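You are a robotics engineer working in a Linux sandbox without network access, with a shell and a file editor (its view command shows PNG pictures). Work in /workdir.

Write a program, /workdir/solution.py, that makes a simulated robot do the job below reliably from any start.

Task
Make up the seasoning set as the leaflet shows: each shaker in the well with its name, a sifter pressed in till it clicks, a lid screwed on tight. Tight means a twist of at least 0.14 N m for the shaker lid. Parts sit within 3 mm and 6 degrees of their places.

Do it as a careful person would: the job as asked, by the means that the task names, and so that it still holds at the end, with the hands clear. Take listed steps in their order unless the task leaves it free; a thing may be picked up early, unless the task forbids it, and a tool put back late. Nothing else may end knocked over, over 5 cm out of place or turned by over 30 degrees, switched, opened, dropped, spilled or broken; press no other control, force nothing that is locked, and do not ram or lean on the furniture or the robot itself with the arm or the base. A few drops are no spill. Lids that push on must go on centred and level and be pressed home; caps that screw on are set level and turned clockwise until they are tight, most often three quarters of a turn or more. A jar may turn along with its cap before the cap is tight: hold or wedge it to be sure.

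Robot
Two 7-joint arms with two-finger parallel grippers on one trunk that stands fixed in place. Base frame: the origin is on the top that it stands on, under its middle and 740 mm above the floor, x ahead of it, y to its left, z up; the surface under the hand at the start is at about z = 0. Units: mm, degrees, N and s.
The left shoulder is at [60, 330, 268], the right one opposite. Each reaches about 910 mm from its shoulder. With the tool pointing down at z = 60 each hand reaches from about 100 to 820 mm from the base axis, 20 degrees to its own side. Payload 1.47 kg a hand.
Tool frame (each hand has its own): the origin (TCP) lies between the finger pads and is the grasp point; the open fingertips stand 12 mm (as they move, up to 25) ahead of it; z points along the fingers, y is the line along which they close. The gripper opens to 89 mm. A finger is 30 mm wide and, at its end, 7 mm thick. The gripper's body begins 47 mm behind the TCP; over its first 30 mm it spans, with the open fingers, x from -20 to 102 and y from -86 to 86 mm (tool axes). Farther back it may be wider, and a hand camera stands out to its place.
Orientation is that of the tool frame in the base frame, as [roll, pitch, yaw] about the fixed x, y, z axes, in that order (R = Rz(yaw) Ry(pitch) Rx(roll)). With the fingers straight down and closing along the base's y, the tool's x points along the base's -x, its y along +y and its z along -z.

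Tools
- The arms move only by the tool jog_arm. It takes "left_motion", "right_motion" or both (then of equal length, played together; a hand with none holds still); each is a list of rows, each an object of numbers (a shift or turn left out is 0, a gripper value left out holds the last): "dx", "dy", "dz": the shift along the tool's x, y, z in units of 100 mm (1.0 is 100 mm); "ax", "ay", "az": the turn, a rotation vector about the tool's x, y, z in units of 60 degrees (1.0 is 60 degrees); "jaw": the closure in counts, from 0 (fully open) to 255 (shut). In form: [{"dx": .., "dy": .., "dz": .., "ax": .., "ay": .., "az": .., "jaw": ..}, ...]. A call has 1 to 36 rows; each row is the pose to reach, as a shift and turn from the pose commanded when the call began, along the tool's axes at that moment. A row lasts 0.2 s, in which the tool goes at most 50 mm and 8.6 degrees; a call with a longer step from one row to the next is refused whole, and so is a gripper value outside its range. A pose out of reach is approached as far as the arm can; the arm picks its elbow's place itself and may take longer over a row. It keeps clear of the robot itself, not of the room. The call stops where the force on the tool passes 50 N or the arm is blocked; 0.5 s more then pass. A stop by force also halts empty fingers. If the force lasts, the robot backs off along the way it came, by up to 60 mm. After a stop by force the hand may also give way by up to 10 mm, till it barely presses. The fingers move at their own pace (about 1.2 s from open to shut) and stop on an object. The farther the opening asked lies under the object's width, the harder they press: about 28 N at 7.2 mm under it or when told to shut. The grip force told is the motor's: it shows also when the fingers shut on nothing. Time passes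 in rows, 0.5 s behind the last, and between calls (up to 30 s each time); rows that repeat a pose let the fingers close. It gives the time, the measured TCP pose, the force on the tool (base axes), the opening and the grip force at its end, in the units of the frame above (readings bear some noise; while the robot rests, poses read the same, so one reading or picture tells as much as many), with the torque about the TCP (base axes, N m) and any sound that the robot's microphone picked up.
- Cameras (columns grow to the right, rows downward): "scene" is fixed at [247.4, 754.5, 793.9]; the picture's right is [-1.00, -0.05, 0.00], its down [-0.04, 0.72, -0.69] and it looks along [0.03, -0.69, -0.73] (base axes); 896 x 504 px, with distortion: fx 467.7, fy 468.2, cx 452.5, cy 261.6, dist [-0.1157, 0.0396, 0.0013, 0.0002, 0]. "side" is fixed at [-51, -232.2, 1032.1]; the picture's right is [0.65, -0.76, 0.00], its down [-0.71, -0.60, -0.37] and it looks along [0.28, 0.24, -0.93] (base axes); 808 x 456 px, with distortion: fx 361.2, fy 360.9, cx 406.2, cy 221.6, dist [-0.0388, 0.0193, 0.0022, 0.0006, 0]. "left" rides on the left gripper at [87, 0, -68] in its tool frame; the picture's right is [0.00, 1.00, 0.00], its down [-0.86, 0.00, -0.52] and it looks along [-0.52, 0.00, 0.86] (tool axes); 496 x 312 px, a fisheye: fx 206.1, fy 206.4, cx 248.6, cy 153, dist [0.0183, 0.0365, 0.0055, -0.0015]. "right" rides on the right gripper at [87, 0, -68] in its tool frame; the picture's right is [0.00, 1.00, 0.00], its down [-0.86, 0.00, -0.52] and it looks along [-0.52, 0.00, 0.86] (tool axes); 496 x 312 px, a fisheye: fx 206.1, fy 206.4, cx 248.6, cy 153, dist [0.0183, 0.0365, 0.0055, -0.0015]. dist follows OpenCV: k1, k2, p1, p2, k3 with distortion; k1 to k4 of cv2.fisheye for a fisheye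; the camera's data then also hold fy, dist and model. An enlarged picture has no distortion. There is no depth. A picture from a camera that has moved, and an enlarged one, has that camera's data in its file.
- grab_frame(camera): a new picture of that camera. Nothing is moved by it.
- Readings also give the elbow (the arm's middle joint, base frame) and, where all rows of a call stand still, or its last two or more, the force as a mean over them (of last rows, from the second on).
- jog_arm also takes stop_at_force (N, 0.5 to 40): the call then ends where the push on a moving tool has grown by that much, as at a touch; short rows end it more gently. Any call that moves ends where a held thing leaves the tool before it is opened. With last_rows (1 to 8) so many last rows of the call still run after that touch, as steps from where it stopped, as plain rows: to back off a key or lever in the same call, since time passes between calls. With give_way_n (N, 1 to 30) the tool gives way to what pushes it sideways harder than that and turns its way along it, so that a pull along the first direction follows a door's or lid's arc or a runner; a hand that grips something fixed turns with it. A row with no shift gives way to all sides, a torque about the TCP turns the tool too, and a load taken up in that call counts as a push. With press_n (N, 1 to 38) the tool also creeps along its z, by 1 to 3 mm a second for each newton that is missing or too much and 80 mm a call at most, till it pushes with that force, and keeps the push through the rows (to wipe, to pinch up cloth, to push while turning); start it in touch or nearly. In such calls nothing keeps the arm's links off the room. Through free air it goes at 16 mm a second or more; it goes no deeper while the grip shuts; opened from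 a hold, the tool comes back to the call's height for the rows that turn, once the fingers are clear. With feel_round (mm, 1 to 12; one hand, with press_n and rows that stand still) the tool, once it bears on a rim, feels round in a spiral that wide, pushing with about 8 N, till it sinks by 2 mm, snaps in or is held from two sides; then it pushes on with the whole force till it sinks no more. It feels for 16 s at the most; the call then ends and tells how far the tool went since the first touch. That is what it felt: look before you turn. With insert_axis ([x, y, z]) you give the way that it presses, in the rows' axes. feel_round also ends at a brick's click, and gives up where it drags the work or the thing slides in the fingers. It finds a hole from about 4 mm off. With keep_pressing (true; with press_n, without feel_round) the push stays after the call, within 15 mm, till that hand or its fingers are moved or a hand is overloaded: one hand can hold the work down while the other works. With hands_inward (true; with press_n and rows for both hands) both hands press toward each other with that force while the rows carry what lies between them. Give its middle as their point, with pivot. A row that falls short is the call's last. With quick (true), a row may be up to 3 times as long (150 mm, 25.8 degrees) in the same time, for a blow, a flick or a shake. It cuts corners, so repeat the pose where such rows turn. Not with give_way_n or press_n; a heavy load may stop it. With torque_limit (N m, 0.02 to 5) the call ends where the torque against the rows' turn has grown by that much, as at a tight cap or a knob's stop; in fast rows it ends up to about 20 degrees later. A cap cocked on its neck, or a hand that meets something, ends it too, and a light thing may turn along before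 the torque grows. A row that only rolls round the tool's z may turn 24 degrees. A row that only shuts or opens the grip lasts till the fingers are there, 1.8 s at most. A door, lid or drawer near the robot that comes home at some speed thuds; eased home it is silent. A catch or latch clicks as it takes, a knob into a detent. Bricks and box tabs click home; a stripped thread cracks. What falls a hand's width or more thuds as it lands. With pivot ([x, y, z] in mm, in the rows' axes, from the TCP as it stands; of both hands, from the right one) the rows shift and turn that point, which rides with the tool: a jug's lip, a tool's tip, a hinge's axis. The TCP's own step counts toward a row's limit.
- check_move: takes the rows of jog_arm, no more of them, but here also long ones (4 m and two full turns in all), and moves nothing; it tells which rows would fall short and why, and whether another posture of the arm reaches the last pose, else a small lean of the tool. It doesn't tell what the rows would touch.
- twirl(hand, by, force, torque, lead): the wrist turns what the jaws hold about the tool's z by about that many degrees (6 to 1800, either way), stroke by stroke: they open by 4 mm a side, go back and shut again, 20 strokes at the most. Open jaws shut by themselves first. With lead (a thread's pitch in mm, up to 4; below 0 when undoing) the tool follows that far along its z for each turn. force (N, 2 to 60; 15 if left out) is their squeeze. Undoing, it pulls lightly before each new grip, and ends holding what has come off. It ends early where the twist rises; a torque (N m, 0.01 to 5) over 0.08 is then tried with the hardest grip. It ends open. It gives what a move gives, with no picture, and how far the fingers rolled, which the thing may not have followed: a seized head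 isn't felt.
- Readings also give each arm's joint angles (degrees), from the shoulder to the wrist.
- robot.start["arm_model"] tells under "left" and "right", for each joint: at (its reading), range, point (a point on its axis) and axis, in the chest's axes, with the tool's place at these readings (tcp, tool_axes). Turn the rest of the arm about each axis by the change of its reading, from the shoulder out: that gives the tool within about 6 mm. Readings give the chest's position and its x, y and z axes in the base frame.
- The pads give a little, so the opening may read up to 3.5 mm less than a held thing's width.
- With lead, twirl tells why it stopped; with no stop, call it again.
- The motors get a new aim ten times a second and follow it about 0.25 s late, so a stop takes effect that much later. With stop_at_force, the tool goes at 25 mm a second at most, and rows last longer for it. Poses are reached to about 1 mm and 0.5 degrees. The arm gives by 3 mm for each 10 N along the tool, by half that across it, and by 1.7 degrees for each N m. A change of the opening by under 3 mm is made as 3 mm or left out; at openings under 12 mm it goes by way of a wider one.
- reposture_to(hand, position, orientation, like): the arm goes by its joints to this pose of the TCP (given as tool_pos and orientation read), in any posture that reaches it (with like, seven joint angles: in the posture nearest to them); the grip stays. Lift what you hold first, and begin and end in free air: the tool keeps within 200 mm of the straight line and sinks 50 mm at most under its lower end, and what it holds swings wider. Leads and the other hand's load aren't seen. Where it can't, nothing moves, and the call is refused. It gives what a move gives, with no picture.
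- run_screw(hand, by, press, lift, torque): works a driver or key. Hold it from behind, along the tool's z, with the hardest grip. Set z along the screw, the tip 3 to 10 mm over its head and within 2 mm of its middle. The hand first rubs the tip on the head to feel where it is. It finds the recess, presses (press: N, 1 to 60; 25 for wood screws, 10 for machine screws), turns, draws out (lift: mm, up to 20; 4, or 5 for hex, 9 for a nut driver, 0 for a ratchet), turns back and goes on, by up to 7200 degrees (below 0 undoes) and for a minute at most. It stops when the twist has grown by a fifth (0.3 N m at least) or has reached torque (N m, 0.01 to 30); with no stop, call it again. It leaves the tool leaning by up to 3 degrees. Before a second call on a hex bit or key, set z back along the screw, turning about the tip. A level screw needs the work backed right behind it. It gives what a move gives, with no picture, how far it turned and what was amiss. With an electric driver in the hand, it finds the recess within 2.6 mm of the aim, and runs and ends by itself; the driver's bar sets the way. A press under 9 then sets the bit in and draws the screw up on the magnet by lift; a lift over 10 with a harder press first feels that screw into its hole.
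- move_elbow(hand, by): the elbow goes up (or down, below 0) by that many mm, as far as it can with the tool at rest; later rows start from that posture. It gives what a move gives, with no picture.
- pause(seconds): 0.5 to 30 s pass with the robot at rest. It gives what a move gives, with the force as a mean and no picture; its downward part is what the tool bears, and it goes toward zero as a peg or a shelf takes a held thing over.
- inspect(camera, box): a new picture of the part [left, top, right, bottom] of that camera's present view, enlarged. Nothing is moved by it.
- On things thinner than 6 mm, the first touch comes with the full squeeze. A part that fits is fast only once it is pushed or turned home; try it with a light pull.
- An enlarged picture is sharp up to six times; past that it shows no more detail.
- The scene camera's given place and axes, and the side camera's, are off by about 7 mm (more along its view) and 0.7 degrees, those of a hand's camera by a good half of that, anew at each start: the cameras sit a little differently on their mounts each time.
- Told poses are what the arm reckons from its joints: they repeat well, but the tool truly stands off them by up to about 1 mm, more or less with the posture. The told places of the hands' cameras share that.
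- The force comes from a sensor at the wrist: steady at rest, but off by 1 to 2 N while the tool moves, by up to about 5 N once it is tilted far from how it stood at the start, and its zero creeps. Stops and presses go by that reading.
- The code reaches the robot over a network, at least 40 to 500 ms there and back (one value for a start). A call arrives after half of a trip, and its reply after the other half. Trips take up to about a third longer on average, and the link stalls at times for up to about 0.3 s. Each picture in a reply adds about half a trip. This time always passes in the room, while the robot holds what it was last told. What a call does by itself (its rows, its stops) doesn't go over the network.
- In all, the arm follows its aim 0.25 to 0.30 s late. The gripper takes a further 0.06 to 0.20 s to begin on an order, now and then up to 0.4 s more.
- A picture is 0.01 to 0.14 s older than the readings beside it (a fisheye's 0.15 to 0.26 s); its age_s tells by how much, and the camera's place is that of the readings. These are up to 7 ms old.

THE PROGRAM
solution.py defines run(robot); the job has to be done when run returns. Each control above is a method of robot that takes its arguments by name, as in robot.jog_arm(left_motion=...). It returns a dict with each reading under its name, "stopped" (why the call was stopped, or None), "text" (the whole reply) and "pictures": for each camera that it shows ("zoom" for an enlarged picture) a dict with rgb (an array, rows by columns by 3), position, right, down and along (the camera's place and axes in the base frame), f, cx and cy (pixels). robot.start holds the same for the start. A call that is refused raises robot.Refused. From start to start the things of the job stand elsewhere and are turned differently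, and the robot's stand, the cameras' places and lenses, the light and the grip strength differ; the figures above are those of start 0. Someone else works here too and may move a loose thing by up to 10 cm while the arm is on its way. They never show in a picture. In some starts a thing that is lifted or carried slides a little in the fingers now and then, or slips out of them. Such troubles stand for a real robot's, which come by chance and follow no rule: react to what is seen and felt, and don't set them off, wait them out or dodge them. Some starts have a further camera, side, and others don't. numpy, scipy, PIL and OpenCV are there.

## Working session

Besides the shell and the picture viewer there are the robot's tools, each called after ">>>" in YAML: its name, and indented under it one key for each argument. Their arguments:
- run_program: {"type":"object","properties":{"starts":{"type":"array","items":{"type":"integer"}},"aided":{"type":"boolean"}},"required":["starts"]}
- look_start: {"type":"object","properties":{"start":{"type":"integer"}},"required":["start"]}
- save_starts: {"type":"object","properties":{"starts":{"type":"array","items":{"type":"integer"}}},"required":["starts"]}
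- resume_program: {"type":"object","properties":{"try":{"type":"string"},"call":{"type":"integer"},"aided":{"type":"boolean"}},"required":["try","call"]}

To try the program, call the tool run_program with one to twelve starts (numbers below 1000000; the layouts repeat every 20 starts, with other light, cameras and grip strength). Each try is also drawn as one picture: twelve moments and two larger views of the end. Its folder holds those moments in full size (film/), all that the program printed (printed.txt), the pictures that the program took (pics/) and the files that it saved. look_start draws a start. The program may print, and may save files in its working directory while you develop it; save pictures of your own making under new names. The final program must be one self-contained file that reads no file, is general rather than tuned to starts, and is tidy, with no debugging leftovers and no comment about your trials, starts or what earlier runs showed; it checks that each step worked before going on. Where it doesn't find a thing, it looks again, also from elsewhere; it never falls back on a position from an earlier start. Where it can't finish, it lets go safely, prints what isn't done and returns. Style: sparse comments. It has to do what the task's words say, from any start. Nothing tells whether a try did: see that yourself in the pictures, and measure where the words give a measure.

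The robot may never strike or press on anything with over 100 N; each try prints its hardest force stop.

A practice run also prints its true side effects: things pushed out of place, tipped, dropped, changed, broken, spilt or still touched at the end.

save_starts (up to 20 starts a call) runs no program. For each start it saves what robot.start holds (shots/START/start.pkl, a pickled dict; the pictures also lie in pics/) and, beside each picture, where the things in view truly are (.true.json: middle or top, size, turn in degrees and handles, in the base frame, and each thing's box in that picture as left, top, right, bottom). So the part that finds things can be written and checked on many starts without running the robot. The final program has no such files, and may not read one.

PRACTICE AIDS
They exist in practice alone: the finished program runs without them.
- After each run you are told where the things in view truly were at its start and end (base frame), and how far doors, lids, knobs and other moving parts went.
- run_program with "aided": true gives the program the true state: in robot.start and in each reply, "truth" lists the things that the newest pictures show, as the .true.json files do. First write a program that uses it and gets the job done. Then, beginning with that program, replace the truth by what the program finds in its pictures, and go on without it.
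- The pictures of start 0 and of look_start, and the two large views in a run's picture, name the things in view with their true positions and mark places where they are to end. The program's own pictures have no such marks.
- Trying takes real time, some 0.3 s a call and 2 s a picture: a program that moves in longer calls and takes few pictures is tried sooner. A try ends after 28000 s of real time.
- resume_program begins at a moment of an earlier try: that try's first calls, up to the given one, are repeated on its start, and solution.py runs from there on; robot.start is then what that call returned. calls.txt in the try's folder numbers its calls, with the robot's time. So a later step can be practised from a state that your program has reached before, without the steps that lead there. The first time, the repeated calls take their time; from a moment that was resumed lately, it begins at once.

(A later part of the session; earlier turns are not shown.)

```bash
cd /workdir/dev; cat p5_plan.py
```

```text
# ---------------------------------------------------------------- choosing poses

Grasp = namedtuple('Grasp', 'arm load width opening final')
Rest = namedtuple('Rest', 'released tilt fall')

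# Where the pads meet a thing: its width there, height over its middle, offset along the tool's x, depth behind the fingertips.
PLUG_WIDTH = 26.6
STRAIGHT_CONTACT = {'shaker': (42, 10, 0, 12), 'sifter': (34, 3.5, 0, 4), 'lid': (42, 2.5, 0, 7.5)}
OTHER_CONTACTS = {'shaker': [(42, height, 0, depth) for height in (10, 0) for depth in (12, 7)],
                  'sifter': [(34, 3.5, x, 3.3) for x in (0, 8, -8)] + [(PLUG_WIDTH, -2, x, 2) for x in (0, 13.5, -13.5)],
                  'lid': [(42, height, x, 6) for height in (3, -3) for x in (0, 8, -8)]}
APPROACH, LIFT, STEEPEST = 65.0, 45.0, 61.0
ENTRY = {'shaker': 20.0, 'sifter': 7.0, 'lid': 16.0}  # how far over its seat a part first meets what takes it

# The tilts at which a thing can lie, with how far off them and how high it may be let go, and the cost of going on from there.
LEEWAY = {'shaker': {0: 3, 90: 15}, 'sifter': {0: 81, 180: 20}, 'lid': {0: 25, 90: 10, 180: 20}}
FALL = {'shaker': 0.5, 'sifter': 14, 'lid': 3}
REGRASP = {0: 18, 90: 65, 180: 115}


def post(x, y, radius, low, high):
    return Thing('post', (x, y, (low + high) / 2), size=(2 * radius, 2 * radius, high - low))


def cheapest(options, more):
    """Yields (cost, option) by rising cost; options come with a first cost, and more adds the rest when needed."""
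    heap = [(cost, k, False, option) for k, (cost, option) in enumerate(options)]
    heapq.heapify(heap)
    while heap and heap[0][0] < np.inf:
        cost, k, whole, option = heapq.heappop(heap)
        if whole:
            yield cost, option
        else:
            heapq.heappush(heap, (cost + more(*option), k, True, option))


def squeeze(room, least, ample):
    """The cost of passing near something."""
    return np.inf if room < least else 8 * max((ample - room) / (ample - least), 0) ** 2


def holding(thing, load):
    """The tool's pose when it holds a thing that way."""
    R = thing.R @ load.R.T
    return thing.p - R @ load.p, R


def slant(R):
    return np.degrees(np.arccos(np.clip(-R[2, 2], -1, 1)))


def rests(load, width):
    """Ways to let go of a held thing on the table, each with its cost."""
    def lowest(points):
        return (points @ turns[:, 2].T).min(0)

    pitches = np.arange(-60, 68, 2.5)
    turns = facing(0, pitches)
    bottom = lowest(load.outline(step=7))
    fall = np.maximum(bottom - np.minimum(lowest(HAND_BODY) - 6, lowest(hand_points(width)) - 0.5), 0)
    tilts = np.degrees(np.arccos(np.clip(turns[:, 2] @ load.R[:, 2], -1, 1)))
    for tilt, leeway in LEEWAY[load.kind].items():
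        off = np.abs(tilts - tilt)
        cost = np.where((off <= leeway) & (fall <= FALL[load.kind]), off / 3 + fall + (pitches / 30) ** 2, np.inf)
        k = cost.argmin()
        if cost[k] < np.inf:
            height = turns[k, 2] @ load.p - bottom[k] + fall[k]
            yield REGRASP[tilt] + cost[k], Rest(load.moved(height * UP, turns[k] @ load.R), tilt, fall[k])


def toppled(rest):
    """The thing, once it has come to lie."""
    thing = rest.released
    lean = lean_of(thing.R[:, 2])
    lying = thing.moved(thing.p, rv(rest.tilt * unit(lean) - lean) @ thing.R)
    lying.p[2] += thing.outline()[:, 2].min() - rest.fall - lying.outline()[:, 2].min()
    return lying


@functools.cache
def loads(kind):
    """The ways to hold a thing: the cost of what has to follow, its pose in the tool's frame, and its width there."""
    def between_pads(R, width, height, aside, depth):
        return Thing(kind, (aside, 0, tip_reach(width) - depth) - height * R[:, 2], R), width

    others = [between_pads(ry(np.radians(swing)) @ FLIP, *contact)
              for swing in (*range(-170, 181, 10), -125, 145) for contact in OTHER_CONTACTS[kind]]
    others += [between_pads(rv([90, 0, 0]), SIZE[kind][2], 0, 0, -3)] * (kind == 'lid')
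    found = [(0, *between_pads(FLIP, *STRAIGHT_CONTACT[kind]))]
    for load, width in others:
        flange = Thing('post', load.place([0, 0, 3.5]), load.R, (34, 34, 4))
        cost = min((cost for cost, _ in rests(load, width)), default=np.inf)
        if cost < np.inf and (width != PLUG_WIDTH or gap(hand_points(width), [flange]) > 0.5):
            found.append((cost + 3 + (load.p[2] - tip_reach(width)) / 4 + abs(load.p[0]) / 8, load, width))
    return [(cost, load.moved(load.p, load.R @ yawed(roll)), width)
            for cost, load, width in found for roll in range(0, 360, 15 if kind in ROUND else 90)]


def grasps(thing, around, supports, onward, dislike, limit):
    """Ways to take a thing, the best first; for each arm, around holds its obstacles and onward its cost at the well."""
    def more(arm, load, width, opening, _):
        p, R = holding(thing, load)
        cost = squeeze(gap(hand_points(width) @ R.T + p, supports), 1.5, 4.5) + squeeze(gap(HAND_BODY @ R.T + p, supports), 4, 12)
        if cost == np.inf:
            return cost
        hand = hand_points(opening) @ R.T
        for point in (p, p - 0.5 * APPROACH * R[:, 2], p - APPROACH * R[:, 2], p + LIFT * UP):
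            room = gap(hand + point, around[arm])
            if room < -2:
                return np.inf
            cost += squeeze(room, 2.5, 12) / 2 if room > 2.5 else 150 - 10 * room  # a graze is the last resort
        return cost + max(arm.chain.strain(point, R) for point in (p, p - APPROACH * R[:, 2], p + LIFT * UP)) + dislike(arm, p, R)

    options = []
    for arm, (cost, load, width) in itertools.product(around, loads(thing.kind)):
        lean, final = slant(thing.R @ load.R.T), not cost and onward[arm] < REGRASP[0]
        first = (onward[arm] if final else cost or REGRASP[0]) + (lean / 25) ** 2
        if lean < STEEPEST and first < limit:
            options += [(first + extra, Grasp(arm, load, width, width + play, final)) for play, extra in ((20, 0), (9, 3))]
    return cheapest(options, more)


def approaches(arm, load, width, seat, obstacles, dislike):
    """Ways to bring a held part to its seat, the best first: a pose beside the seat, one over it and one in it."""
    def more(*run):
        (beside, R), _, (home, _) = run
        cost = max(arm.chain.strain(*pose) for pose in run) + dislike(home, R) / 4
        cost += squeeze(gap(shape @ R.T + beside, obstacles), CLEARANCE, 22) + squeeze(gap(HAND_BODY @ R.T + home, obstacles), 8, 25)
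        if load.kind == 'lid' and cost < np.inf:
            cost += max(arm.chain.roll(arm.chain.easiest(home, R)) - 40, 0) / 4
        return cost

    shape, options = np.vstack([hand_points(width), load.outline()]), []
    for turn in range(0, 360, 15 if load.kind in ROUND else 90):
        p, R = holding(seat.moved(seat.p, yawed(turn) @ seat.R), load)
        entry = p + ENTRY[load.kind] * UP
        options.append((6 * (R[:, 0] @ seat.R[:, 0]) ** 2, ((entry + 25 * UP - 50 * R[:, 0], R), (entry + 8 * UP, R), (p + 6 * UP, R))))
    return cheapest(options, more)


def viewpoints(arm, target, distance, obstacles, wish):
    """Poses from which the hand's camera looks at a thing; wish rates a heading."""
    def more(p, R):
        cost = arm.chain.strain(p, R)
        if cost < np.inf:
            hidden = np.any([t.hides(points, p + R @ CAMERA_AT) for t in obstacles if t.kind != 'post'], 0)
            cost += squeeze(gap(hand @ R.T + p, obstacles), CLEARANCE + 2, 35) + 20 * hidden.mean()
        return cost

    hand, points, options = hand_points(max(arm.width, AJAR)), target.outline(step=25), []
    points = points[points[:, 2] >= target.p[2]]
    for heading, pitch, further in itertools.product(range(-180, 180, 15), (0, -20, 20), (0, 50, 110)):
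        R = facing(heading, pitch)
        p = target.p - R @ (CAMERA_AT + (distance + further) * CAMERA_AXES[2])
        edge_on = (1 - abs(target.R[:, 2] @ R @ CAMERA_AXES[2])) * (target.kind in ROUND)
        options.append((wish(heading) + abs(pitch) / 5 + further / 20 + 20 * edge_on ** 2, (p, R)))
    return cheapest(options, more)


def resting_places(arm, taker, boards, obstacles):
    """Where and how the held thing can be put down for an arm to take it again: upright if the grip allows it."""
    def more(thing, *_):
        p, R = holding(thing, arm.load)
        ends = (p, p - APPROACH * R[:, 2], p + LIFT * UP)
        cost = squeeze(gap(HAND_BODY @ R.T + p, [TABLE, *boards]), 5, 14)
        cost += sum(squeeze(gap(hand @ R.T + point, obstacles), 12, 30) for point in ends)
        return cost if cost == np.inf else cost + max(arm.chain.strain(point, R) for point in ends)

    hand, spots = hand_points(arm.width + 11), grid((170, -330), (440, 560), 15)
    edge = np.min([box_distance(((spots - b.p[:2]) @ b.R[:2, :2]), b.half[:2]) for b in boards] + [np.full(len(spots), 99)], 0)
    spots = np.c_[spots, floor_under(spots, boards)]
    room = np.min([t.distance(spots + 20 * UP) for t in obstacles], 0)
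    cost = np.linalg.norm(spots[:, :2] - arm.p[:2], axis=1) / 80 + (np.clip(90 - room, 0, None) / 15) ** 2
    for each in {arm, taker}:
        cost += np.clip(np.abs(np.linalg.norm((spots - each.chain.shoulder)[:, :2], axis=1) - 430) - 130, 0, None) / 8
    options = []
    for first, (thing, tilt, fall) in rests(arm.load, arm.width):
        reach = np.abs(thing.outline()[:, :2]).max() + 14 + fall
        fits = np.flatnonzero((np.abs(edge) > reach) & (room > reach + 10))
        options += [(first + cost[k], Rest(thing.moved(spots[k] + thing.p, yawed(yaw) @ thing.R), tilt, fall))
                    for k in fits[np.argsort(cost[fits])[:80:2]] for yaw in range(0, 360, 30)]
    return cheapest(options, more)
```

```bash
cd /workdir/dev; cat p6_job.py
```

```text
# ---------------------------------------------------------------- the job

KINDS = ('shaker', 'sifter', 'lid')
SEAT = {'shaker': NECK_TOP - 36, 'sifter': SIFTER_TOP - 5.5, 'lid': LID_TOP - 10}  # heights of the middle, when home
PROUD = {'shaker': 3.5, 'sifter': 4.0, 'lid': 10.0}  # how far over its seat it may stand when it is let go
REST = {'left': ((330, 560, 300), 30), 'right': ((440, -300, 300), 20)}

# The survey: the camera's place and heading, with the hand high over everything.
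STATIONS = {'left': ((300, -30, -90), (460, 130, 0), (330, 130, 0), (300, 230, -90), (460, 430, 0), (300, 620, 90)),
            'right': ((300, -380, -90), (480, -200, 0), (330, -130, 0), (280, 50, 90))}
HALVES = ((90, 0, 270, 200), (226, 0, 406, 200))
SURVEY_HEIGHT = 295.0
AREAS = {'left': ((90, 110), (540, 680)), 'right': ((0, -440), (520, 170)), 'all': ((0, -440), (580, 700))}
POLE = [post(0, 0, 56, 0, 110), post(0, 0, 30, 110, 1000)]
ROOM = [Thing('wall', (300, -590, 500), size=(2000, 200, 1000)), Thing('corner', (620, -507, 130), yawed(45), (340, 300, 260))]
FAULTS = (Trouble, ArithmeticError, LookupError, ValueError)


def toward(wanted, latitude=8):
    return lambda heading: abs(wrap(heading - wanted)) / latitude


class Job:
    def __init__(self, robot):
        readings = dict(robot.start)
        self.left, self.right = self.arms = [Arm(robot, side, readings) for side in ('left', 'right')]
        self.fixtures = POLE + ROOM + [post(*arm.chain.shoulder[:2], 66, 0, 340) for arm in self.arms]
        self.unseen = [Thing('unseen', (650, 150, 135), size=(560, 1400, 270)), Thing('unseen', (300, 150, 50), size=(700, 1400, 100))]
        self.block, self.boards, self.wells = None, [], {}
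        self.stacks = {spice: [] for spice in SPICES}
        self.loose, self.doubts = [], []  # parts that lie about, and what may be such a part
        self.lost, self.swept, self.blanks = None, False, []
        self.active = self.left
        self.failures = []  # the tool's poses at which something came to nothing
        self.snags = dict.fromkeys(SPICES, 0)
        self.setbacks = 0

    # ---- what is where

    def other(self, arm):
        return self.left if arm is self.right else self.right

    def seat(self, spice, kind):
        return Thing(kind, self.block.place([WELL_X[self.wells[spice]], WELL_Y, SEAT[kind] - self.block.half[2]]), self.block.R)

    def placed(self):
        return [self.seat(spice, kind) for spice, stack in self.stacks.items() for kind in stack]

    def obstacles(self, arm, but=None):
        other = self.other(arm)
        things = self.fixtures + self.unseen + self.loose
        things += [post(*other.chain.shoulder[:2], 122, 190, 340), post(*REST[other.side][0][:2], 110, 270, 700)]
        things += [] if self.block is None else [self.block, *self.placed()]
        return [t for t in things if t is not but]

    def unknown(self, things):
        """Leaves out the things in whose place something is known to be."""
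        known = self.obstacles(self.left)
        return [thing for thing in things if all(t.distance(thing.p) > (8 if t in self.loose else 0) for t in known)]

    def lose(self, place, *likely):
        self.lost, self.doubts = place, list(likely)

    def waiting(self, kind):
        """The spices that are ready for a part of this kind."""
        return [spice for spice, stack in self.stacks.items() if len(stack) == KINDS.index(kind)]

    # ---- moving and looking

    def park(self, arm):
        place, heading = REST[arm.side]
        if np.linalg.norm(arm.p - place) > 10:
            arm.travel(place, facing(heading), self.obstacles(arm) + self.boards + [TABLE])

    def go(self, arm, p, R, onward=()):
        self.park(self.other(arm))
        self.active = arm
        arm.travel(p, R, self.obstacles(arm) + self.boards + [TABLE], onward)

    def first_reached(self, options, reach):
        """Goes to the first of some options that the arm gets to; neighbours are alike, so ever more are left out."""
        reason = 'there is no pose for it'
        for k, (_, option) in zip(range(56), options):
            try:
                if k in (0, 1, 2, 3, 5, 8, 13, 21, 34, 55):
                    reach(*option)
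                    return option
            except Shifted:
                raise
            except Trouble as trouble:
                reason = trouble
        raise Trouble(reason)

    def look(self, arm, target, distance, margin, wish):
        options = viewpoints(arm, target, distance, self.obstacles(arm, target) + [TABLE], wish)
        self.first_reached(options, lambda p, R: self.go(arm, p, R))
        if arm.load is None and arm.width < AJAR - 12:
            arm.grip(AJAR)
        return arm.picture(target.outline(margin))

    def look_round(self, arm, target, distance, margin):
        """Two pictures of a thing from different sides; after a setback they are taken from new ones."""
        outward = bearing(target.p - arm.chain.shoulder) + (-45, 45, 0, -90, 90)[self.setbacks % 5]
        first = self.look(arm, target, distance, margin, toward(outward, 20))
        before = heading_and_lean(arm.R)[0]
        return [first, self.look(arm, target, distance, margin, lambda h: abs(abs(wrap(h - before)) - 90) / 8)]

    def sweep(self, arm):
        views, shift = [], yawed(137 * self.setbacks)[:, 0] * 30 * bool(self.setbacks)
        for x, y, heading in STATIONS[arm.side]:
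            R = facing(heading)
            try:
                self.go(arm, at_height((x, y, 0) + shift - R @ CAMERA_AT, SURVEY_HEIGHT), R)
                views += [arm.zoom(box) for box in HALVES]
            except Trouble as trouble:
                print('left out a viewpoint:', trouble)
        return views

    def study_block(self, arm):
        """Learns how the hand's camera sits, from pictures of the block."""
        views = [self.look(arm, self.block, 345, 16, toward(heading))
                 for heading in ((90, 0, -90) if arm is self.left else (0, 90, 150))]
        heading = -110 if arm is self.left else 110
        for x in (-85, 85):
            end = Thing('end', self.block.place([x, 0, 15]), self.block.R, (130, 100, 2))
            views.append(self.look(arm, end, 235, 16, toward(heading)))
            heading = heading_and_lean(arm.R)[0]
        self.block = calibrate(arm, views, self.block)
        if self.block.match < 0.5:
            raise Trouble('the block is not seen clearly')
        return views

    def find_layout(self):
        """Finds the block and learns how the cameras sit; gives the pictures of each arm's side."""
        left = self.sweep(self.left)
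        self.block = find_large('block', left, (130, -50), (450, 320))
        if self.block.match < 0.1:
            raise Trouble('the block is not found')
        self.wells = read_wells(self.block, self.study_block(self.left))
        right = self.sweep(self.right)
        self.study_block(self.right)
        return left, right

    def survey(self):
        left, right = self.find_layout()
        leaflet = find_large('leaflet', left, (380, -100), (720, 420))
        if leaflet.match < 0.15:
            raise Trouble('the leaflet is not found')
        behind = yawed(leaflet.yaw)
        self.unseen = [leaflet, Thing('wall', leaflet.p + behind @ (0, 200, 0), behind, (2000, 200, 2000))]
        boards = [find_large('shaker board', left, (130, 230), (470, 620)), find_large('lid board', right, (130, -370), (470, 0))]
        self.boards = [board for board in boards if board.match > 0.2]
        found = self.detect('shaker', left, AREAS['left'], 10) + self.detect('lid', right, AREAS['right'], 14)
        for kind in KINDS:
            self.loose += [t for t in found if t.kind == kind][:len(SPICES)]

    def detect(self, kind, views, area, count):
        """Shakers, or caps of both kinds, that are not yet known of; the likeliest first."""
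        supports, solids = self.boards + [self.block], self.fixtures + self.placed() + self.loose
        places = grid(*area, 8 if kind == 'shaker' else 6)
        spots = np.c_[places, floor_under(places, supports) + 10]
        places = places[np.min([t.distance(spots) for t in self.obstacles(self.left)], 0) > 6]
        found = find_shakers(views, places, count, supports) if kind == 'shaker' else find_caps(views, places, count, supports, solids)
        for thing in found:
            thing.score -= 0.2 * sum(np.linalg.norm(thing.p - blank) < 25 for blank in self.blanks)
        return self.unknown(sorted(found, key=lambda thing: -thing.score))

    def best_placed(self, target, distance):
        """The arm that can look at a thing most freely."""
        def cost(arm):
            options = viewpoints(arm, target, distance, self.obstacles(arm, target) + [TABLE], lambda heading: 0)
            return next(itertools.islice(options, 15, None), (np.inf,))[0] + (arm is not self.active)

        return min(self.arms, key=cost)

    def seek(self, kind):
        """Looks for a part round the place where it was lost, or else everywhere."""
        around, self.lost = self.lost, None
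        self.swept = around is None
        if around is not None:
            area = Thing('area', at_height(around, 20), size=(260, 260, 2))
            views = self.look_round(self.best_placed(area, 340), area, 340, 20)
            self.doubts = self.detect(kind, views, (area.p[:2] - 175, area.p[:2] + 175), 14)[:3]
        else:
            views = self.sweep(self.left) + self.sweep(self.right)
            self.doubts = self.detect(kind, views, AREAS['all'], 30)[:4] + [self.on_seat(spice, kind) for spice in self.waiting(kind)]

    def examine(self, arm, part):
        """Finds a part's pose exactly, and reads a shaker's name."""
        self.doubts = [t for t in self.doubts if t is not part]
        views = self.look_round(arm or self.best_placed(part, 215), part, 215, 20)
        if part in self.loose:
            self.loose.remove(part)
            self.lose(part.p)
        supports, solids = self.boards + [self.block], self.placed() + self.loose
        if part.name == 'seat':
            supports, solids = [post(*part.p[:2], 60, -10, part.p[2] - part.half[2])], []
        if part.kind == 'shaker':
            found = find_shakers(views, grid(part.p[:2] - 16, part.p[:2] + 16, 8), 3, supports)
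            found = distinct(found + [settle_shaker(Thing('shaker', part.p, part.R), views)], 0.55, 40)
        elif part.name == 'seat' and (level := see_level(part, views[0], 6)).match > 0.6:
            found = [Thing(part.kind, level.p, level.R)]
        else:
            found = [find_cap(views, grid(part.p[:2] - 18, part.p[:2] + 18, 3), supports, solids + self.fixtures, part)]
            found = [right_way_up(t, views) if t.kind == 'lid' else t for t in found if t.score > 0.7]
        found = [fit(t, views, (2, 2, 2, 4, 4, 4), (1.5, 1), solids) for t in found[:1]]
        if not found or found[0].match < 0.4 or any(t.distance(found[0].p) < 0 for t in self.placed() if t.kind == found[0].kind):
            self.blanks.append(part.p)
            raise Trouble(f'the {part.kind} is not where it was thought to be')
        thing = laid_flat(found[0], views)
        self.loose = [t for t in self.loose if t.distance(thing.p) > 0] + [thing]
        if thing.kind == 'shaker':
            likeness = read_label(thing, views)
            spice = SPICES[likeness.argmax()]
            if np.ptp(np.sort(likeness)[-2:]) < 0.15 or self.stacks[spice]:
                self.failures.append((part.p, np.eye(3)))
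                raise Trouble('a shaker\'s label is not readable')
            thing.name = spice
        return thing

    # ---- taking and putting down

    def destination(self, thing):
        if thing.name in SPICES:
            return thing.name
        return min(self.waiting(thing.kind), key=lambda spice: self.snags[spice] // 4)

    def disfavour(self, p, R):
        return sum((4 + 8 * (np.linalg.norm(rotvec(R.T @ tried)) < 25)) * (np.linalg.norm(p - place) < 30)
                   for place, tried in self.failures)

    def onward(self, thing):
        """How much worse than the other each arm would do at putting a part in its place."""
        seat, (_, load, width) = self.seat(self.destination(thing), thing.kind), loads(thing.kind)[0]
        costs = [next(approaches(arm, load, width, seat, self.obstacles(arm, thing), self.disfavour), (999,))[0] for arm in self.arms]
        return {arm: cost - min(costs) for arm, cost in zip(self.arms, costs)}

    def grasps(self, thing, onward, limit=np.inf):
        return grasps(thing, {arm: self.obstacles(arm, thing) for arm in self.arms}, self.boards + [TABLE], onward,
                      lambda arm, p, R: 1.5 * (arm is not self.active) + self.disfavour(p, R), limit)

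    def fetch(self, kind, part, arm=None):
        """Has a close look at a part and takes it."""
        def reach(arm, load, width, opening, _):
            p, R = holding(part, load)
            self.go(arm, p - APPROACH * R[:, 2], R, [(p, R)])
            arm.grip(opening)

        part = self.examine(arm, part)
        if part.kind != kind:
            raise Trouble(f'what might have been a {kind} is a {part.kind}')
        grasp = self.first_reached(self.grasps(part, self.onward(part)), reach)
        arm = grasp.arm
        view = arm.picture(part.outline(10))
        seen = search(part, [view], (1.5, 1.5, 0, 0, 0, 0), (3, 2, 1.5), count=100)
        self.loose.remove(part)
        seen = fit(seen, [view], (2, 2, 0.3, 0, 0, 0), (1.5, 1), self.loose)
        self.lose(part.p, part)
        if seen.match < (0.4 if kind in ROUND else 0.3):
            self.failures.append(holding(part, grasp.load))
            raise Trouble(f'the {part.name} has been moved')
        for spice in self.waiting('sifter') * (kind == 'sifter'):
            if np.abs(seen.p - self.seat(spice, kind).p).max() < 4:
                arm.heard = ''
                return self.press_sifter(arm, spice, self.seat(spice, kind).moved(at_height(seen.p, SEAT[kind])), True)
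        self.take(seen, grasp)
        self.lose(None)
        arm.glide(arm.p + LIFT * UP)

    def take(self, part, grasp):
        arm, (p, R) = grasp.arm, holding(part, grasp.load)
        touched = arm.feel(p - 6 * R[:, 2], 6, 5) or arm.settle(p - 5 * R[:, 2], R, 0.8) or arm.feel(p, 4)
        if np.linalg.norm(arm.p - p) < 4.5:
            if touched:
                arm.glide(arm.p - 2.5 * R[:, 2])
            arm.grip(0)
            if -4 < arm.width - grasp.width < (2.5 if grasp.final else 9):
                arm.load = part.moved((part.p - arm.p) @ arm.R * (1, 0, 1), grasp.load.R)
                arm.gripped, arm.faults = arm.width, 0 if grasp.final else TRIES
                return
            arm.grip(grasp.opening)
        self.failures.append((p, R))
        arm.glide(p - APPROACH * R[:, 2])
        raise Trouble(f'the fingers did not get round the {part.name}')

    def put_down(self, arm):
        """Sets the held part on a free place, from where it can be taken in a better way."""
        def promising(rest):
            return next(self.grasps(toppled(rest), onward, REGRASP[rest.tilt]), (np.inf,))[0] < REGRASP[rest.tilt]

        def reach(thing, *_):
            p, R = holding(thing, arm.load)
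            self.go(arm, p + LIFT * UP, R, [(p, R), (p - APPROACH * R[:, 2], R)])

        arm.faults += 1
        onward = self.onward(arm.load)
        taker = arm if onward[arm] < REGRASP[0] / 2 else self.other(arm)
        choice, anywhere = itertools.tee(resting_places(arm, taker, self.boards, self.obstacles(arm)))
        choice = (place for place in itertools.islice(choice, 80) if promising(place[1]))
        rest = self.first_reached(itertools.chain(choice, anywhere), reach)
        p, R = holding(rest.released, arm.load)
        if not arm.feel(p + 8 * UP, 4, 5):
            arm.feel(p - 12 * UP * (rest.fall == 0), 2.5, 1.5)
        rest.released.p[:2] = arm.held.p[:2]
        arm.release()
        self.loose.append(toppled(rest))
        arm.glide(arm.p - APPROACH * R[:, 2])

    def let_go(self, arm):
        """Lowers the held part till it touches something, and leaves it there."""
        arm.feel(at_height(arm.p, 20), 3, 5)
        self.loose.append(arm.held)
        self.failures.append((arm.p, arm.R))
        arm.release()
        arm.glide(arm.p - APPROACH * arm.R[:, 2])

    # ---- fitting the parts

    def gauge_load(self, arm):
        """Sees how the held part sits in the fingers."""
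        held = see_held(arm.held, arm.picture(arm.held.outline(8)), arm.R)
        if held.match > 0.4:
            arm.load = held.moved((held.p - arm.p) @ arm.R, arm.R.T @ held.R)
        if held.match < 0.4 or slant(arm.load.R) > (12 if held.kind == 'shaker' else 7):
            arm.faults = TRIES
            raise Trouble(f'the {held.name} does not sit well in the fingers')

    def gauge_seat(self, arm, spice, kind):
        """Sees where a part has to go."""
        seat = self.seat(spice, kind)
        if kind == 'shaker':
            view = arm.picture(seat.place(lattice((-100, -62, -16), (100, 38, -16), 50)))
            seen = search(self.block, [view], (2, 2, 0, 0, 0, 1), (5, 4, 3, 2), count=100)
            seen = fit(seen, [view], (3, 3, 1.5, 0.3, 0.3, 2), (2, 1.2, 0.8), [arm.held] + self.placed())
            seat = Thing(kind, seen.place([WELL_X[self.wells[spice]], WELL_Y, 15]) + UP * (SEAT[kind] - 30), yawed(seen.yaw))
        else:
            mark = Thing('neck', at_height(seat.p, NECK_TOP)) if kind == 'sifter' else self.seat(spice, 'sifter')
            seen = see_level(mark, arm.picture(mark.outline(12)), 8)
            seat.p += seen.p - mark.p
        if seen.match < 0.4:
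            self.find_block(arm)
            raise Trouble(f'the place for the {spice} {kind} was not where it had been')
        seat.p[2] = SEAT[kind]
        if kind == 'shaker':
            self.block = self.block.moved(at_height(seen.p, self.block.p[2]), yawed(seen.yaw))
        return seat

    def find_block(self, arm):
        area = Thing('area', self.block.p + 90 * UP, self.block.R, (400, 250, 2))
        views = self.look_round(arm, area, 330, 0)
        block = find_large('block', views, self.block.p[:2] - 120, self.block.p[:2] + 120)
        if block.match > 0.3:
            self.block = block

    def insert(self, arm):
        """Lowers the held part into its well, or into or over its shaker's neck, and lets go of it."""
        kind, spice = arm.load.kind, self.destination(arm.load)
        arm.faults += 1
        self.snags[spice] += 1
        options = approaches(arm, arm.load, arm.width, self.seat(spice, kind), self.obstacles(arm), self.disfavour)
        self.first_reached(options, lambda beside, *onward: self.go(arm, *beside, onward))
        self.gauge_load(arm)
        seat, held = self.gauge_seat(arm, spice, kind), arm.held
        level = rv(-lean_of(held.R[:, 2])) @ held.R
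        seat.R = level if kind in ROUND else yawed(held.yaw + wrap(seat.yaw - held.yaw, 90))
        p, R = holding(seat, arm.load)
        p += 1.2 * yawed(137 * self.setbacks)[:, 0] * (arm.faults > 2)
        entry = p + ENTRY[kind] * UP
        arm.glide(entry + 9 * UP, R)
        arm.feel(entry + 3 * UP, 4)
        arm.settle(entry + 3 * UP, R)
        arm.heard = ''
        arm.feel(p - 3 * UP, 3.5, 1.5)
        if arm.p[2] - p[2] > (2.5 if kind == 'sifter' else PROUD[kind]):
            arm.jog([{}] * 6, press_n=6)
            if kind == 'shaker' and PROUD[kind] < arm.p[2] - p[2] < ENTRY[kind] - 5:
                arm.feel(at_height(arm.p, p[2] - 3), 3.5, 1.5)
        if arm.p[2] - p[2] > PROUD[kind]:
            self.failures.append((p, R))
            arm.glide(entry + 20 * UP)
            raise Trouble(f'the {held.name} did not go in')
        self.lose(seat.p, self.on_seat(spice, kind))
        arm.release()
        if kind == 'shaker':
            self.done(spice, kind)
            arm.glide(arm.p + APPROACH * UP)
        elif kind == 'sifter':
            self.press_sifter(arm, spice, seat, False)
        else:
            self.screw_lid(arm, spice)

    def on_seat(self, spice, kind):
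        """A part as it would lie loosely in its place."""
        seat = self.seat(spice, kind)
        return Thing(kind, seat.p + UP * PROUD[kind] / 2, seat.R, name='seat')

    def done(self, spice, kind):
        self.stacks[spice].append(kind)
        self.snags[spice] = 0
        self.lose(None)

    def press_sifter(self, arm, spice, seat, seen):
        """Presses till the click. One that is seen in its neck and takes the hardest push in silence was home before."""
        top = seat.p + UP * (seat.half[2] + tip_reach(0))
        R = facing(heading_and_lean(arm.R)[0])
        arm.glide(top + 14 * UP, R)
        arm.grip(0)
        arm.settle(top + 8 * UP, R)
        arm.feel(top - 2 * UP, 4, 1.5)
        for force in (18, 26, 34):
            if not re.search('snap|click', arm.heard):
                arm.jog([{}] * 5, press_n=force)
        home = seen or re.search('snap|click', arm.heard)
        if home:
            self.done(spice, 'sifter')
        arm.glide(top + 30 * UP, R)
        arm.grip(AJAR)
        if not home:
            raise Trouble(f'the {spice} sifter did not click')

    def screw_lid(self, arm, spice):
        """Turns the lid tight. One that binds early or never does is taken off again."""
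        rolled = 0.0
        for _ in range(2):
            text = arm.call('twirl', hand=arm.side, by=720, force=20, torque=LID_TORQUE, lead=THREAD_PITCH)['text']
            rolled += sum(map(float, re.findall(r'fingers rolled: (-?[\d.]+)', text)))
            tight = 'rose to the torque' in text
            if tight:
                break
        if tight and rolled > 270:
            self.done(spice, 'lid')
        else:
            arm.call('twirl', hand=arm.side, by=-900, force=30, torque=3 * LID_TORQUE, lead=-THREAD_PITCH)
            arm.grip(AJAR)
        arm.glide(arm.p + 45 * UP)
        if spice in self.waiting('lid'):
            raise Trouble(f'the {spice} lid did not come tight')

    # ---- the whole

    def advance(self, kind):
        """Does the next piece of work on the parts of one kind."""
        arm = next((arm for arm in self.arms if arm.load is not None), None)
        parts = [t for t in self.loose if t.kind == kind]
        missing = len(parts) < len(self.waiting(kind))
        doubts = [t for t in self.doubts if (t.kind in ROUND) == (kind in ROUND)]
        if arm:
            (self.insert if arm.faults < TRIES else self.put_down if arm.faults < 2 * TRIES else self.let_go)(arm)
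        elif missing and doubts:
            self.fetch(kind, max(doubts, key=lambda t: t.score + 0.3 * (t.kind == kind)))
        elif missing and (self.lost is not None or not self.swept or not parts):
            self.seek(kind)
        else:
            plans = [(*next(self.grasps(t, self.onward(t)), (np.inf, None)), t) for t in parts]
            _, grasp, part = min(plans, key=lambda plan: plan[0])
            self.fetch(kind, part, grasp.arm if grasp and grasp.final else None)

    def attempt(self, step, *arguments):
        """Runs a step, takes note of what went wrong in it, and tells whether it worked."""
        try:
            step(*arguments)
            return True
        except FAULTS as trouble:
            print(trouble)
            self.setbacks += 1
            if isinstance(trouble, Slipped):
                part = trouble.part
                seats = [self.on_seat(spice, part.kind) for spice in self.waiting(part.kind)]
                self.lose(part.p, *[t for t in seats if np.linalg.norm((t.p - part.p)[:2]) < 20])
            return False

    def make_up(self):
        if not any(self.attempt(self.survey) for _ in range(3)):
            return
        for kind in KINDS:
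            tries = 0
            while self.waiting(kind) and tries < 40:
                before = len(self.waiting(kind))
                self.attempt(self.advance, kind)
                tries = tries + 1 if len(self.waiting(kind)) == before else 0

    def finish(self):
        for arm in self.arms:
            for step in (self.put_down, self.let_go):
                if arm.load is not None:
                    self.attempt(step, arm)
            self.attempt(self.park, arm)
        for spice, stack in self.stacks.items():
            for kind in KINDS[len(stack):]:
                print(f'not done: the {spice} {kind}')


def run(robot):
    job = Job(robot)
    job.make_up()
    job.finish()
```

```bash
cd /workdir/dev; cat p2_view.py p3_fit.py
```

```text
# ---------------------------------------------------------------- pictures

# Pictures are judged by three tints, from log colour: lightness, greyness (against wood) and greenness.
TINTS = np.array([[1 / 3, 1 / 3, 1 / 3], [-1, 0, 1], [-0.5, 1, -0.5]], np.float32)


class View:
    """A hand camera's enlarged picture; its pose follows the arm's present estimate of the camera's mount."""

    def __init__(self, picture, arm, width):
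        self.picture, self.arm = picture, arm
        self.told = np.array([picture['right'], picture['down'], picture['along']], float)
        self.size = np.array(picture['rgb'].shape[1::-1])
        self.colours = [cv2.GaussianBlur(picture['rgb'].astype(np.float32), (0, 0), 0.7) + 4]
        for _ in range(5):
            self.colours.append(cv2.pyrDown(self.colours[-1]))
        self.tinted = [np.log(level) @ TINTS.T for level in self.colours]
        tool = self.told.T @ CAMERA_AXES
        tcp = picture['position'] - tool @ CAMERA_AT
        self.fingers = [Thing('finger', tcp + tool @ np.add(a, b) / 2, tool, np.subtract(b, a) + 3)
                        for a, b in finger_boxes(width)]

    @property
    def position(self):
        return self.picture['position'] + self.arm.mount[:3] @ self.told

    @property
    def matrix(self):
        pic = self.picture
        lens = np.array([[pic['f'], 0, pic['cx']], [0, pic['f'], pic['cy']], [0, 0, 1]])
        return lens @ rv(self.arm.mount[3:]) @ self.told

    def project(self, points):
        return flatten((points - self.position) @ self.matrix.T)

    def scale(self, point):
        """Pixels for each mm at a point."""
        return self.picture['f'] / max((point - self.position) @ self.told[2], 20)

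    def inside(self, pixels, border=2):
        return ((pixels > border) & (pixels < self.size - 1 - border)).all(-1)

    def sees(self, points, blockers=()):
        seen = self.inside(self.project(points))
        for thing in (*self.fingers, *blockers):
            seen &= ~thing.hides(points, self.position)
        return seen


def flatten(rays):
    return rays[..., :2] / np.maximum(rays[..., 2:], 1)


def sample(levels, pixels, sigma):
    """A picture's values at some pixels, smoothed over about sigma pixels; NaN outside it."""
    level = int(np.clip(round(np.log2(sigma / 0.8)), 0, len(levels) - 1))
    where = (pixels.reshape(-1, 2) / 2 ** level).astype(np.float32)
    table = np.concatenate([where, np.zeros((256 - len(where) % 256, 2), np.float32)]).reshape(-1, 256, 2)
    values = cv2.remap(levels[level], table, None, cv2.INTER_LINEAR, borderValue=(np.nan,) * 4)
    return values.reshape(-1, 3)[:len(where)].reshape(pixels.shape[:-1] + (3,))
# ---------------------------------------------------------------- fitting things to pictures

# How the tints fall across a border, from its inner to its outer side; 1 is a clear border.
GREY, LIGHT, PALE, HOLE, BOARD, ANY = (0, 4, 0), (4, 0, 0), (2, 3, 0), (-3, 0, 0), (3, -1, 8), (0, 0, 0)
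BORDER = np.dtype([('at', 'f4', 3), ('out', 'f4', 3), ('face', 'f4', 3), ('key', 'f4', 3), ('room', 'f4'), ('exact', '?')])


def straight(a, b, out, face, key, room, step, exact=True):
    """A border from a to b on a face; room is how far its two sides keep their looks."""
    count = max(round(np.linalg.norm(np.subtract(b, a)) / step), 1)
    return np.array([(a + np.subtract(b, a) * (i + 0.5) / count, out, face, key, room, exact)
                     for i in range(count)], BORDER)


def circle(x, y, z, radius, key, room, count, slope=0):
    """A round border; with a slope it counts only on the side that is near the camera (or far, below 0)."""
    outs = rz(np.arange(count) * 2 * np.pi / count)[:, :, 0]
    return np.array([((x, y, z) + radius * out, out, unit(UP + slope * out), key, room, True) for out in outs], BORDER)


def hoop(z, radius, end, room, count):
    """The end of a round wall, as seen on that wall."""
    borders = circle(0, 0, z, radius, ANY, room, count)
    borders['face'], borders['out'] = borders['out'], end * UP
    return borders


def rectangle(x, y, z, length, width, key, room, step, corner=2):
    sides = []
    for turn, (a, b) in zip(rz(np.arange(4) * np.pi / 2), [(length / 2, width / 2), (width / 2, length / 2)] * 2):
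        sides.append(straight(turn @ (a, corner - b, z) + (x, y, 0), turn @ (a, b - corner, z) + (x, y, 0),
                              turn[:, 0], UP, key, room, step))
    return np.concatenate(sides)


def turned(borders, R):
    borders = borders.copy()
    for field in ('at', 'out', 'face'):
        borders[field] = borders[field] @ R.T
    return borders


def shaker_borders():
    front, side = np.array([1, 0, 0]), np.array([0, 1, 0])
    face = [straight((x, -15, z), (x, 15, z), out * UP, front, PALE, room, 4.5)
            for x, z, out, room in ((21.2, 10.2, 1, 3), (21.2, -1.9, -1, 3), (20.5, 15.8, -1, 4), (20.6, -30.6, 1, 3))]
    for s in (-1, 1):
        face += [straight((21.3, 16.05 * s, -1), (21.3, 16.05 * s, 9), s * side, front, PALE, 2, 3.4),
                 straight((20.5, 20 * s, -28), (20.5, 20 * s, 14), -s * side, front, PALE, 6, 8, False),
                 straight((0, 16.5 * s, 26), (0, 16.5 * s, 35), s * side, front, GREY, 6, 4, False)]
    face.append(straight((20, -17, 22), (20, 17, 22), front, UP, GREY, 6, 5, False))
    return np.concatenate([turned(np.concatenate(face), yawed(90 * k)) for k in range(4)]
                          + [circle(0, 0, 35.9, 17, PALE, 2, 24), circle(0, 0, 35.3, 13.65, np.negative(LIGHT), 2, 20)])


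SIFTER_HOLES = np.concatenate([circle(x, y, 5.5, 1.8, HOLE, 1.8, 10)
                               for x, y, _ in [(0, 0, 0), *8 * rz(np.arange(6) * np.pi / 3)[:, :, 0]]])
BORDERS = {
    'shaker': shaker_borders(),
    'lid': np.concatenate([circle(0, 0, 10, 19.65, ANY, 4, 48), hoop(9.1, 20.55, 1, 4, 48), hoop(-10, 20.7, -1, 4, 24),
                           turned(circle(0, 0, 10, 20.7, ANY, 3, 36), FLIP), turned(circle(0, 0, 10, 18.3, ANY, 2, 36), FLIP)]),
    'sifter': np.concatenate([circle(0, 0, 5.5, 16.4, ANY, 4, 36), hoop(1.5, 16.87, -1, 2, 24), SIFTER_HOLES, turned(SIFTER_HOLES, FLIP),
                              turned(circle(0, 0, -1.5, 16.8, ANY, 3, 36), FLIP), turned(circle(0, 0, 5.5, 12.6, ANY, 2, 24), FLIP)]),
    'lid board': rectangle(0, 0, 5, 220, 220, BOARD, 12, 10, 14),
    'shaker board': rectangle(0, 0, 5, 190, 190, BOARD, 12, 10, 14),
    'leaflet': np.concatenate([straight((-205, -2, -148.5), (205, -2, -148.5), -UP, (0, -1, 0), GREY, 16, 8)] + [
        straight((210 * s, -2, -145), (210 * s, -2, 30), (s, 0, 0), (0, -1, 0), GREY, 16, 8) for s in (-1, 1)]),
    'block': np.concatenate([rectangle(0, 0, 15, 304, 96, PALE, 12, 6)]
                            + [rectangle(x, WELL_Y, 15, WELL_WIDTH, WELL_WIDTH, np.negative(LIGHT), 12, 5) for x in WELL_X]),
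}

# Caps in the fingers lie in shadow and in front of anything; so does a sifter in its shaker.
CLOSE_BORDERS = {
    'shaker': BORDERS['shaker'],
    'neck': np.concatenate([circle(0, 0, 0, 13.4, ANY, 2, 48), circle(0, 0, 0, 17, ANY, 2, 48)]),
    'lid': np.concatenate([circle(0, 0, 10, 19.65, ANY, 3, 72), circle(0, 0, -10, 20.7, ANY, 4, 48, 50),
                           circle(0, 0, 8.9, 20.5, ANY, 1, 32, 50)]),
    'sifter': np.concatenate([circle(0, 0, 5.5, 16.25, ANY, 3, 48, -3.5), circle(0, 0, 1.5, 16.87, ANY, 2, 24, 50), SIFTER_HOLES]),
}


def clearness(fall, key):
    clear = sum(fall[..., k] * key[..., k] for k in range(3))
    return clear if key.any(-1).all() else np.where(key.any(-1), clear, 4 * np.linalg.norm(fall, axis=-1))


def agreement(borders, views, p, R, blur):
    """For many poses, how well the pictures show borders where a thing would have them, give or take blur mm."""
    blur = min(blur, borders['room'].max())
    step = borders['out'] * np.minimum(blur, borders['room'])[:, None]
    sides = np.concatenate([borders['at'] - step, borders['at'] + step]).astype(np.float32)
    sides = np.c_[sides, np.ones(len(sides), np.float32)]
    total = np.zeros(len(p))
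    for view in views:
        near = view.inside(view.project(p), -np.linalg.norm(step + borders['at'], axis=1).max() * view.scale(p.mean(0)))
        if not near.any():
            continue
        away = p[near] - view.position
        poses = (view.matrix @ np.concatenate([R[near], away[..., None]], 2)).astype(np.float32)
        u, v, depth = (poses[:, k] @ sides.T for k in range(3))
        depth = np.maximum(depth, 1)
        tints = sample(view.tinted, np.stack([u / depth, v / depth], -1), 0.45 * blur * view.scale(p[near].mean(0)))
        clear = clearness(tints[:, :len(borders)] - tints[:, len(borders):], borders['key'])
        eye = -np.einsum('nij,ni->nj', R[near], away).astype(np.float32)
        shown = (eye @ borders['face'].T - (borders['at'] * borders['face']).sum(1)) / np.linalg.norm(eye, axis=1)[:, None]
        total[near] += np.nansum(np.clip(3 * shown - 0.3, 0, 1) * (clear / (1 + np.abs(clear)) - 0.15), 1)
    return total / len(borders)


def search(thing, views, spread, blurs, borders=None, count=200, axes=np.eye(3)):
    """Moves a thing to where it agrees best with the pictures; spread is in mm and degrees, along the axes."""
    borders = BORDERS[thing.kind] if borders is None else borders
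    random = np.random.default_rng(0)
    mean, root = np.zeros(6), np.diag(np.array(spread, float)) @ np.kron(np.eye(2), axes.T)
    for blur in blurs:
        tries = mean + random.standard_normal((count, len(root))) @ root
        tries[0] = mean
        score = agreement(borders, views, thing.p + tries[:, :3], rv(tries[:, 3:]) @ thing.R, blur)
        best = tries[np.argsort(-score)[:count // 12]]
        root = np.vstack([(best - best.mean(0)) * 1.1 / np.sqrt(len(best)), 0.3 * np.linalg.qr(root)[1]])
        mean = best[:len(best) // 2].mean(0)
    found = thing.moved(thing.p + mean[:3], rv(mean[3:]) @ thing.R)
    found.score = score.max()
    return found


def sightings(view, thing, reach, blockers=(), borders=None):
    """Where a thing's borders lie in a picture, within reach mm: points, pixels, directions across, and clearness."""
    borders = BORDERS[thing.kind] if borders is None else borders
    points = thing.place(borders['at'])
    facing_us = (unit(view.position - points) * (borders['face'] @ thing.R.T)).sum(1)
    keep = borders['exact'] & (facing_us > 0.2) & view.sees(points, blockers)
    borders, points = borders[keep], points[keep]
    at, scale = view.project(points), view.scale(thing.p)
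    along = unit(view.project(points + np.cross(borders['face'], borders['out']) @ thing.R.T) - at)
    across = view.project(points + borders['out'] @ thing.R.T) - at
    across -= along * (across * along).sum(1, keepdims=True)
    span = np.maximum(np.minimum(reach * scale, 0.7 * borders['room'] * np.linalg.norm(across, axis=1)), 2.0)
    across = unit(across)
    sigma = max(reach * scale / 8, 1.0)
    ticks = np.linspace(-1, 1, 21)
    line = at[:, None] + across[:, None] * (span[:, None] * ticks)[..., None]
    inner, outer = (sum(sample(view.colours, line + (side * across + shift * along)[:, None] * sigma, sigma)
                        for shift in (-2, 0, 2)) for side in (-1.2, 1.2))
    fall = 3 * (inner - outer) / np.mean(inner + outer, 1, keepdims=True) @ TINTS.T
    clear = np.nan_to_num(clearness(fall, borders['key'][:, None]))
    peaks = (clear[:, 1:-1] >= clear[:, 2:]) & (clear[:, 1:-1] > clear[:, :-2])
    best = (clear[:, 1:-1] * peaks * np.exp(-ticks[1:-1] ** 2)).argmax(1)
    row = np.arange(len(best))
    a, b, c = (clear[row, best + k] for k in range(3))
    offset = (ticks[best + 1] + 0.1 * np.clip((a - c) / (2 * (a - 2 * b + c) - 1e-9), -1, 1)) * span
    return borders['at'], at + across * offset[:, None], across / scale, np.clip(2 * b - 0.2, 0, 1) * peaks[row, best]


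def misfit(view, thing, seen):
    local, pixels, across, _ = seen
    return ((view.project(thing.place(local)) - pixels) * across).sum(1)


def solve(misfits, weights, start, spread, tolerance):
    """Robust least squares, with each unknown held near zero by its spread."""
    x, spread = np.array(start, float), np.array(spread, float)
    free = np.flatnonzero(spread)
    for _ in range(5):
        r = misfits(x)
        J = np.array([(misfits(x + 0.01 * np.eye(len(x))[k]) - r) / 0.01 for k in free]).T.reshape(len(r), len(free))
        w = weights / (1 + (r / tolerance) ** 2) ** 2 / 0.4 ** 2
        hold = 1 / spread[free] ** 2
        x[free] -= np.linalg.solve(J.T * w @ J + np.diag(hold), J.T * w @ r + hold * x[free])
    return x


def fit(thing, views, spread, reaches=(2.5, 1.5, 1.0), blockers=(), borders=None, axes=np.eye(3)):
    """Lays a thing's borders onto those in the pictures. Its match is the share of them that is found in place."""
    def posed(x):
        return thing.moved(thing.p + axes @ x[:3], rv(axes @ x[3:]) @ thing.R)

    def misfits(x):
        return np.concatenate([misfit(view, posed(x), s) for view, s in zip(views, seen)])

    x = np.zeros(6)
    for reach in reaches:
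        seen = [sightings(view, posed(x), reach, blockers, borders) for view in views]
        weights = np.concatenate([s[3] for s in seen])
        x = solve(misfits, weights, x, spread, 0.6 * reach)
    found = posed(x)
    found.score = thing.score
    found.match = (weights * np.exp(-(misfits(x) / (0.6 * min(reach, 1))) ** 2)).sum() / max(len(weights), 20)
    return found


def calibrate(arm, views, block):
    """Finds how a hand's camera sits on its mount from several pictures of the block; gives the block's place."""
    def misfits(x):
        arm.mount = x[:6]
        posed = [block.moved(block.p + x[6:9] + slack[:3], yawed(x[9]) @ block.R @ rv(slack[3:])) for slack in x[10:].reshape(-1, 6)]
        return np.concatenate([misfit(*each) for each in zip(views, posed, seen)])

    seen, matches = [], []
    for view in views:
        alone = search(block, [view], (6, 6, 5, 0, 0, 1.5), (8, 6, 4, 3, 2, 1.5))
        alone = fit(alone, [view], (9, 9, 9, 1, 1, 3), (3, 2, 1.2))
        seen.append(sightings(view, alone, 1.2))
        matches.append(alone.match)
    # Besides the mount and the block, each picture has a little slack: the arm stands off its told poses.
    spread = (3, 3, 3, 0.35, 0.35, 0.35, 20, 20, 0, 5) + (0.4, 0.4, 0.4, 1, 0.15, 0.04) * len(views)
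    x = np.r_[arm.mount, np.zeros(len(spread) - 6)]
    for tolerance in (20, 3, 1):
        x = solve(misfits, np.concatenate([s[3] * (match > 0.5) for s, match in zip(seen, matches)]), x, spread, tolerance)
    arm.mount = x[:6]
    block = block.moved(block.p + x[6:9], yawed(x[9]) @ block.R)
    block.match = np.median(matches)
    return block
```

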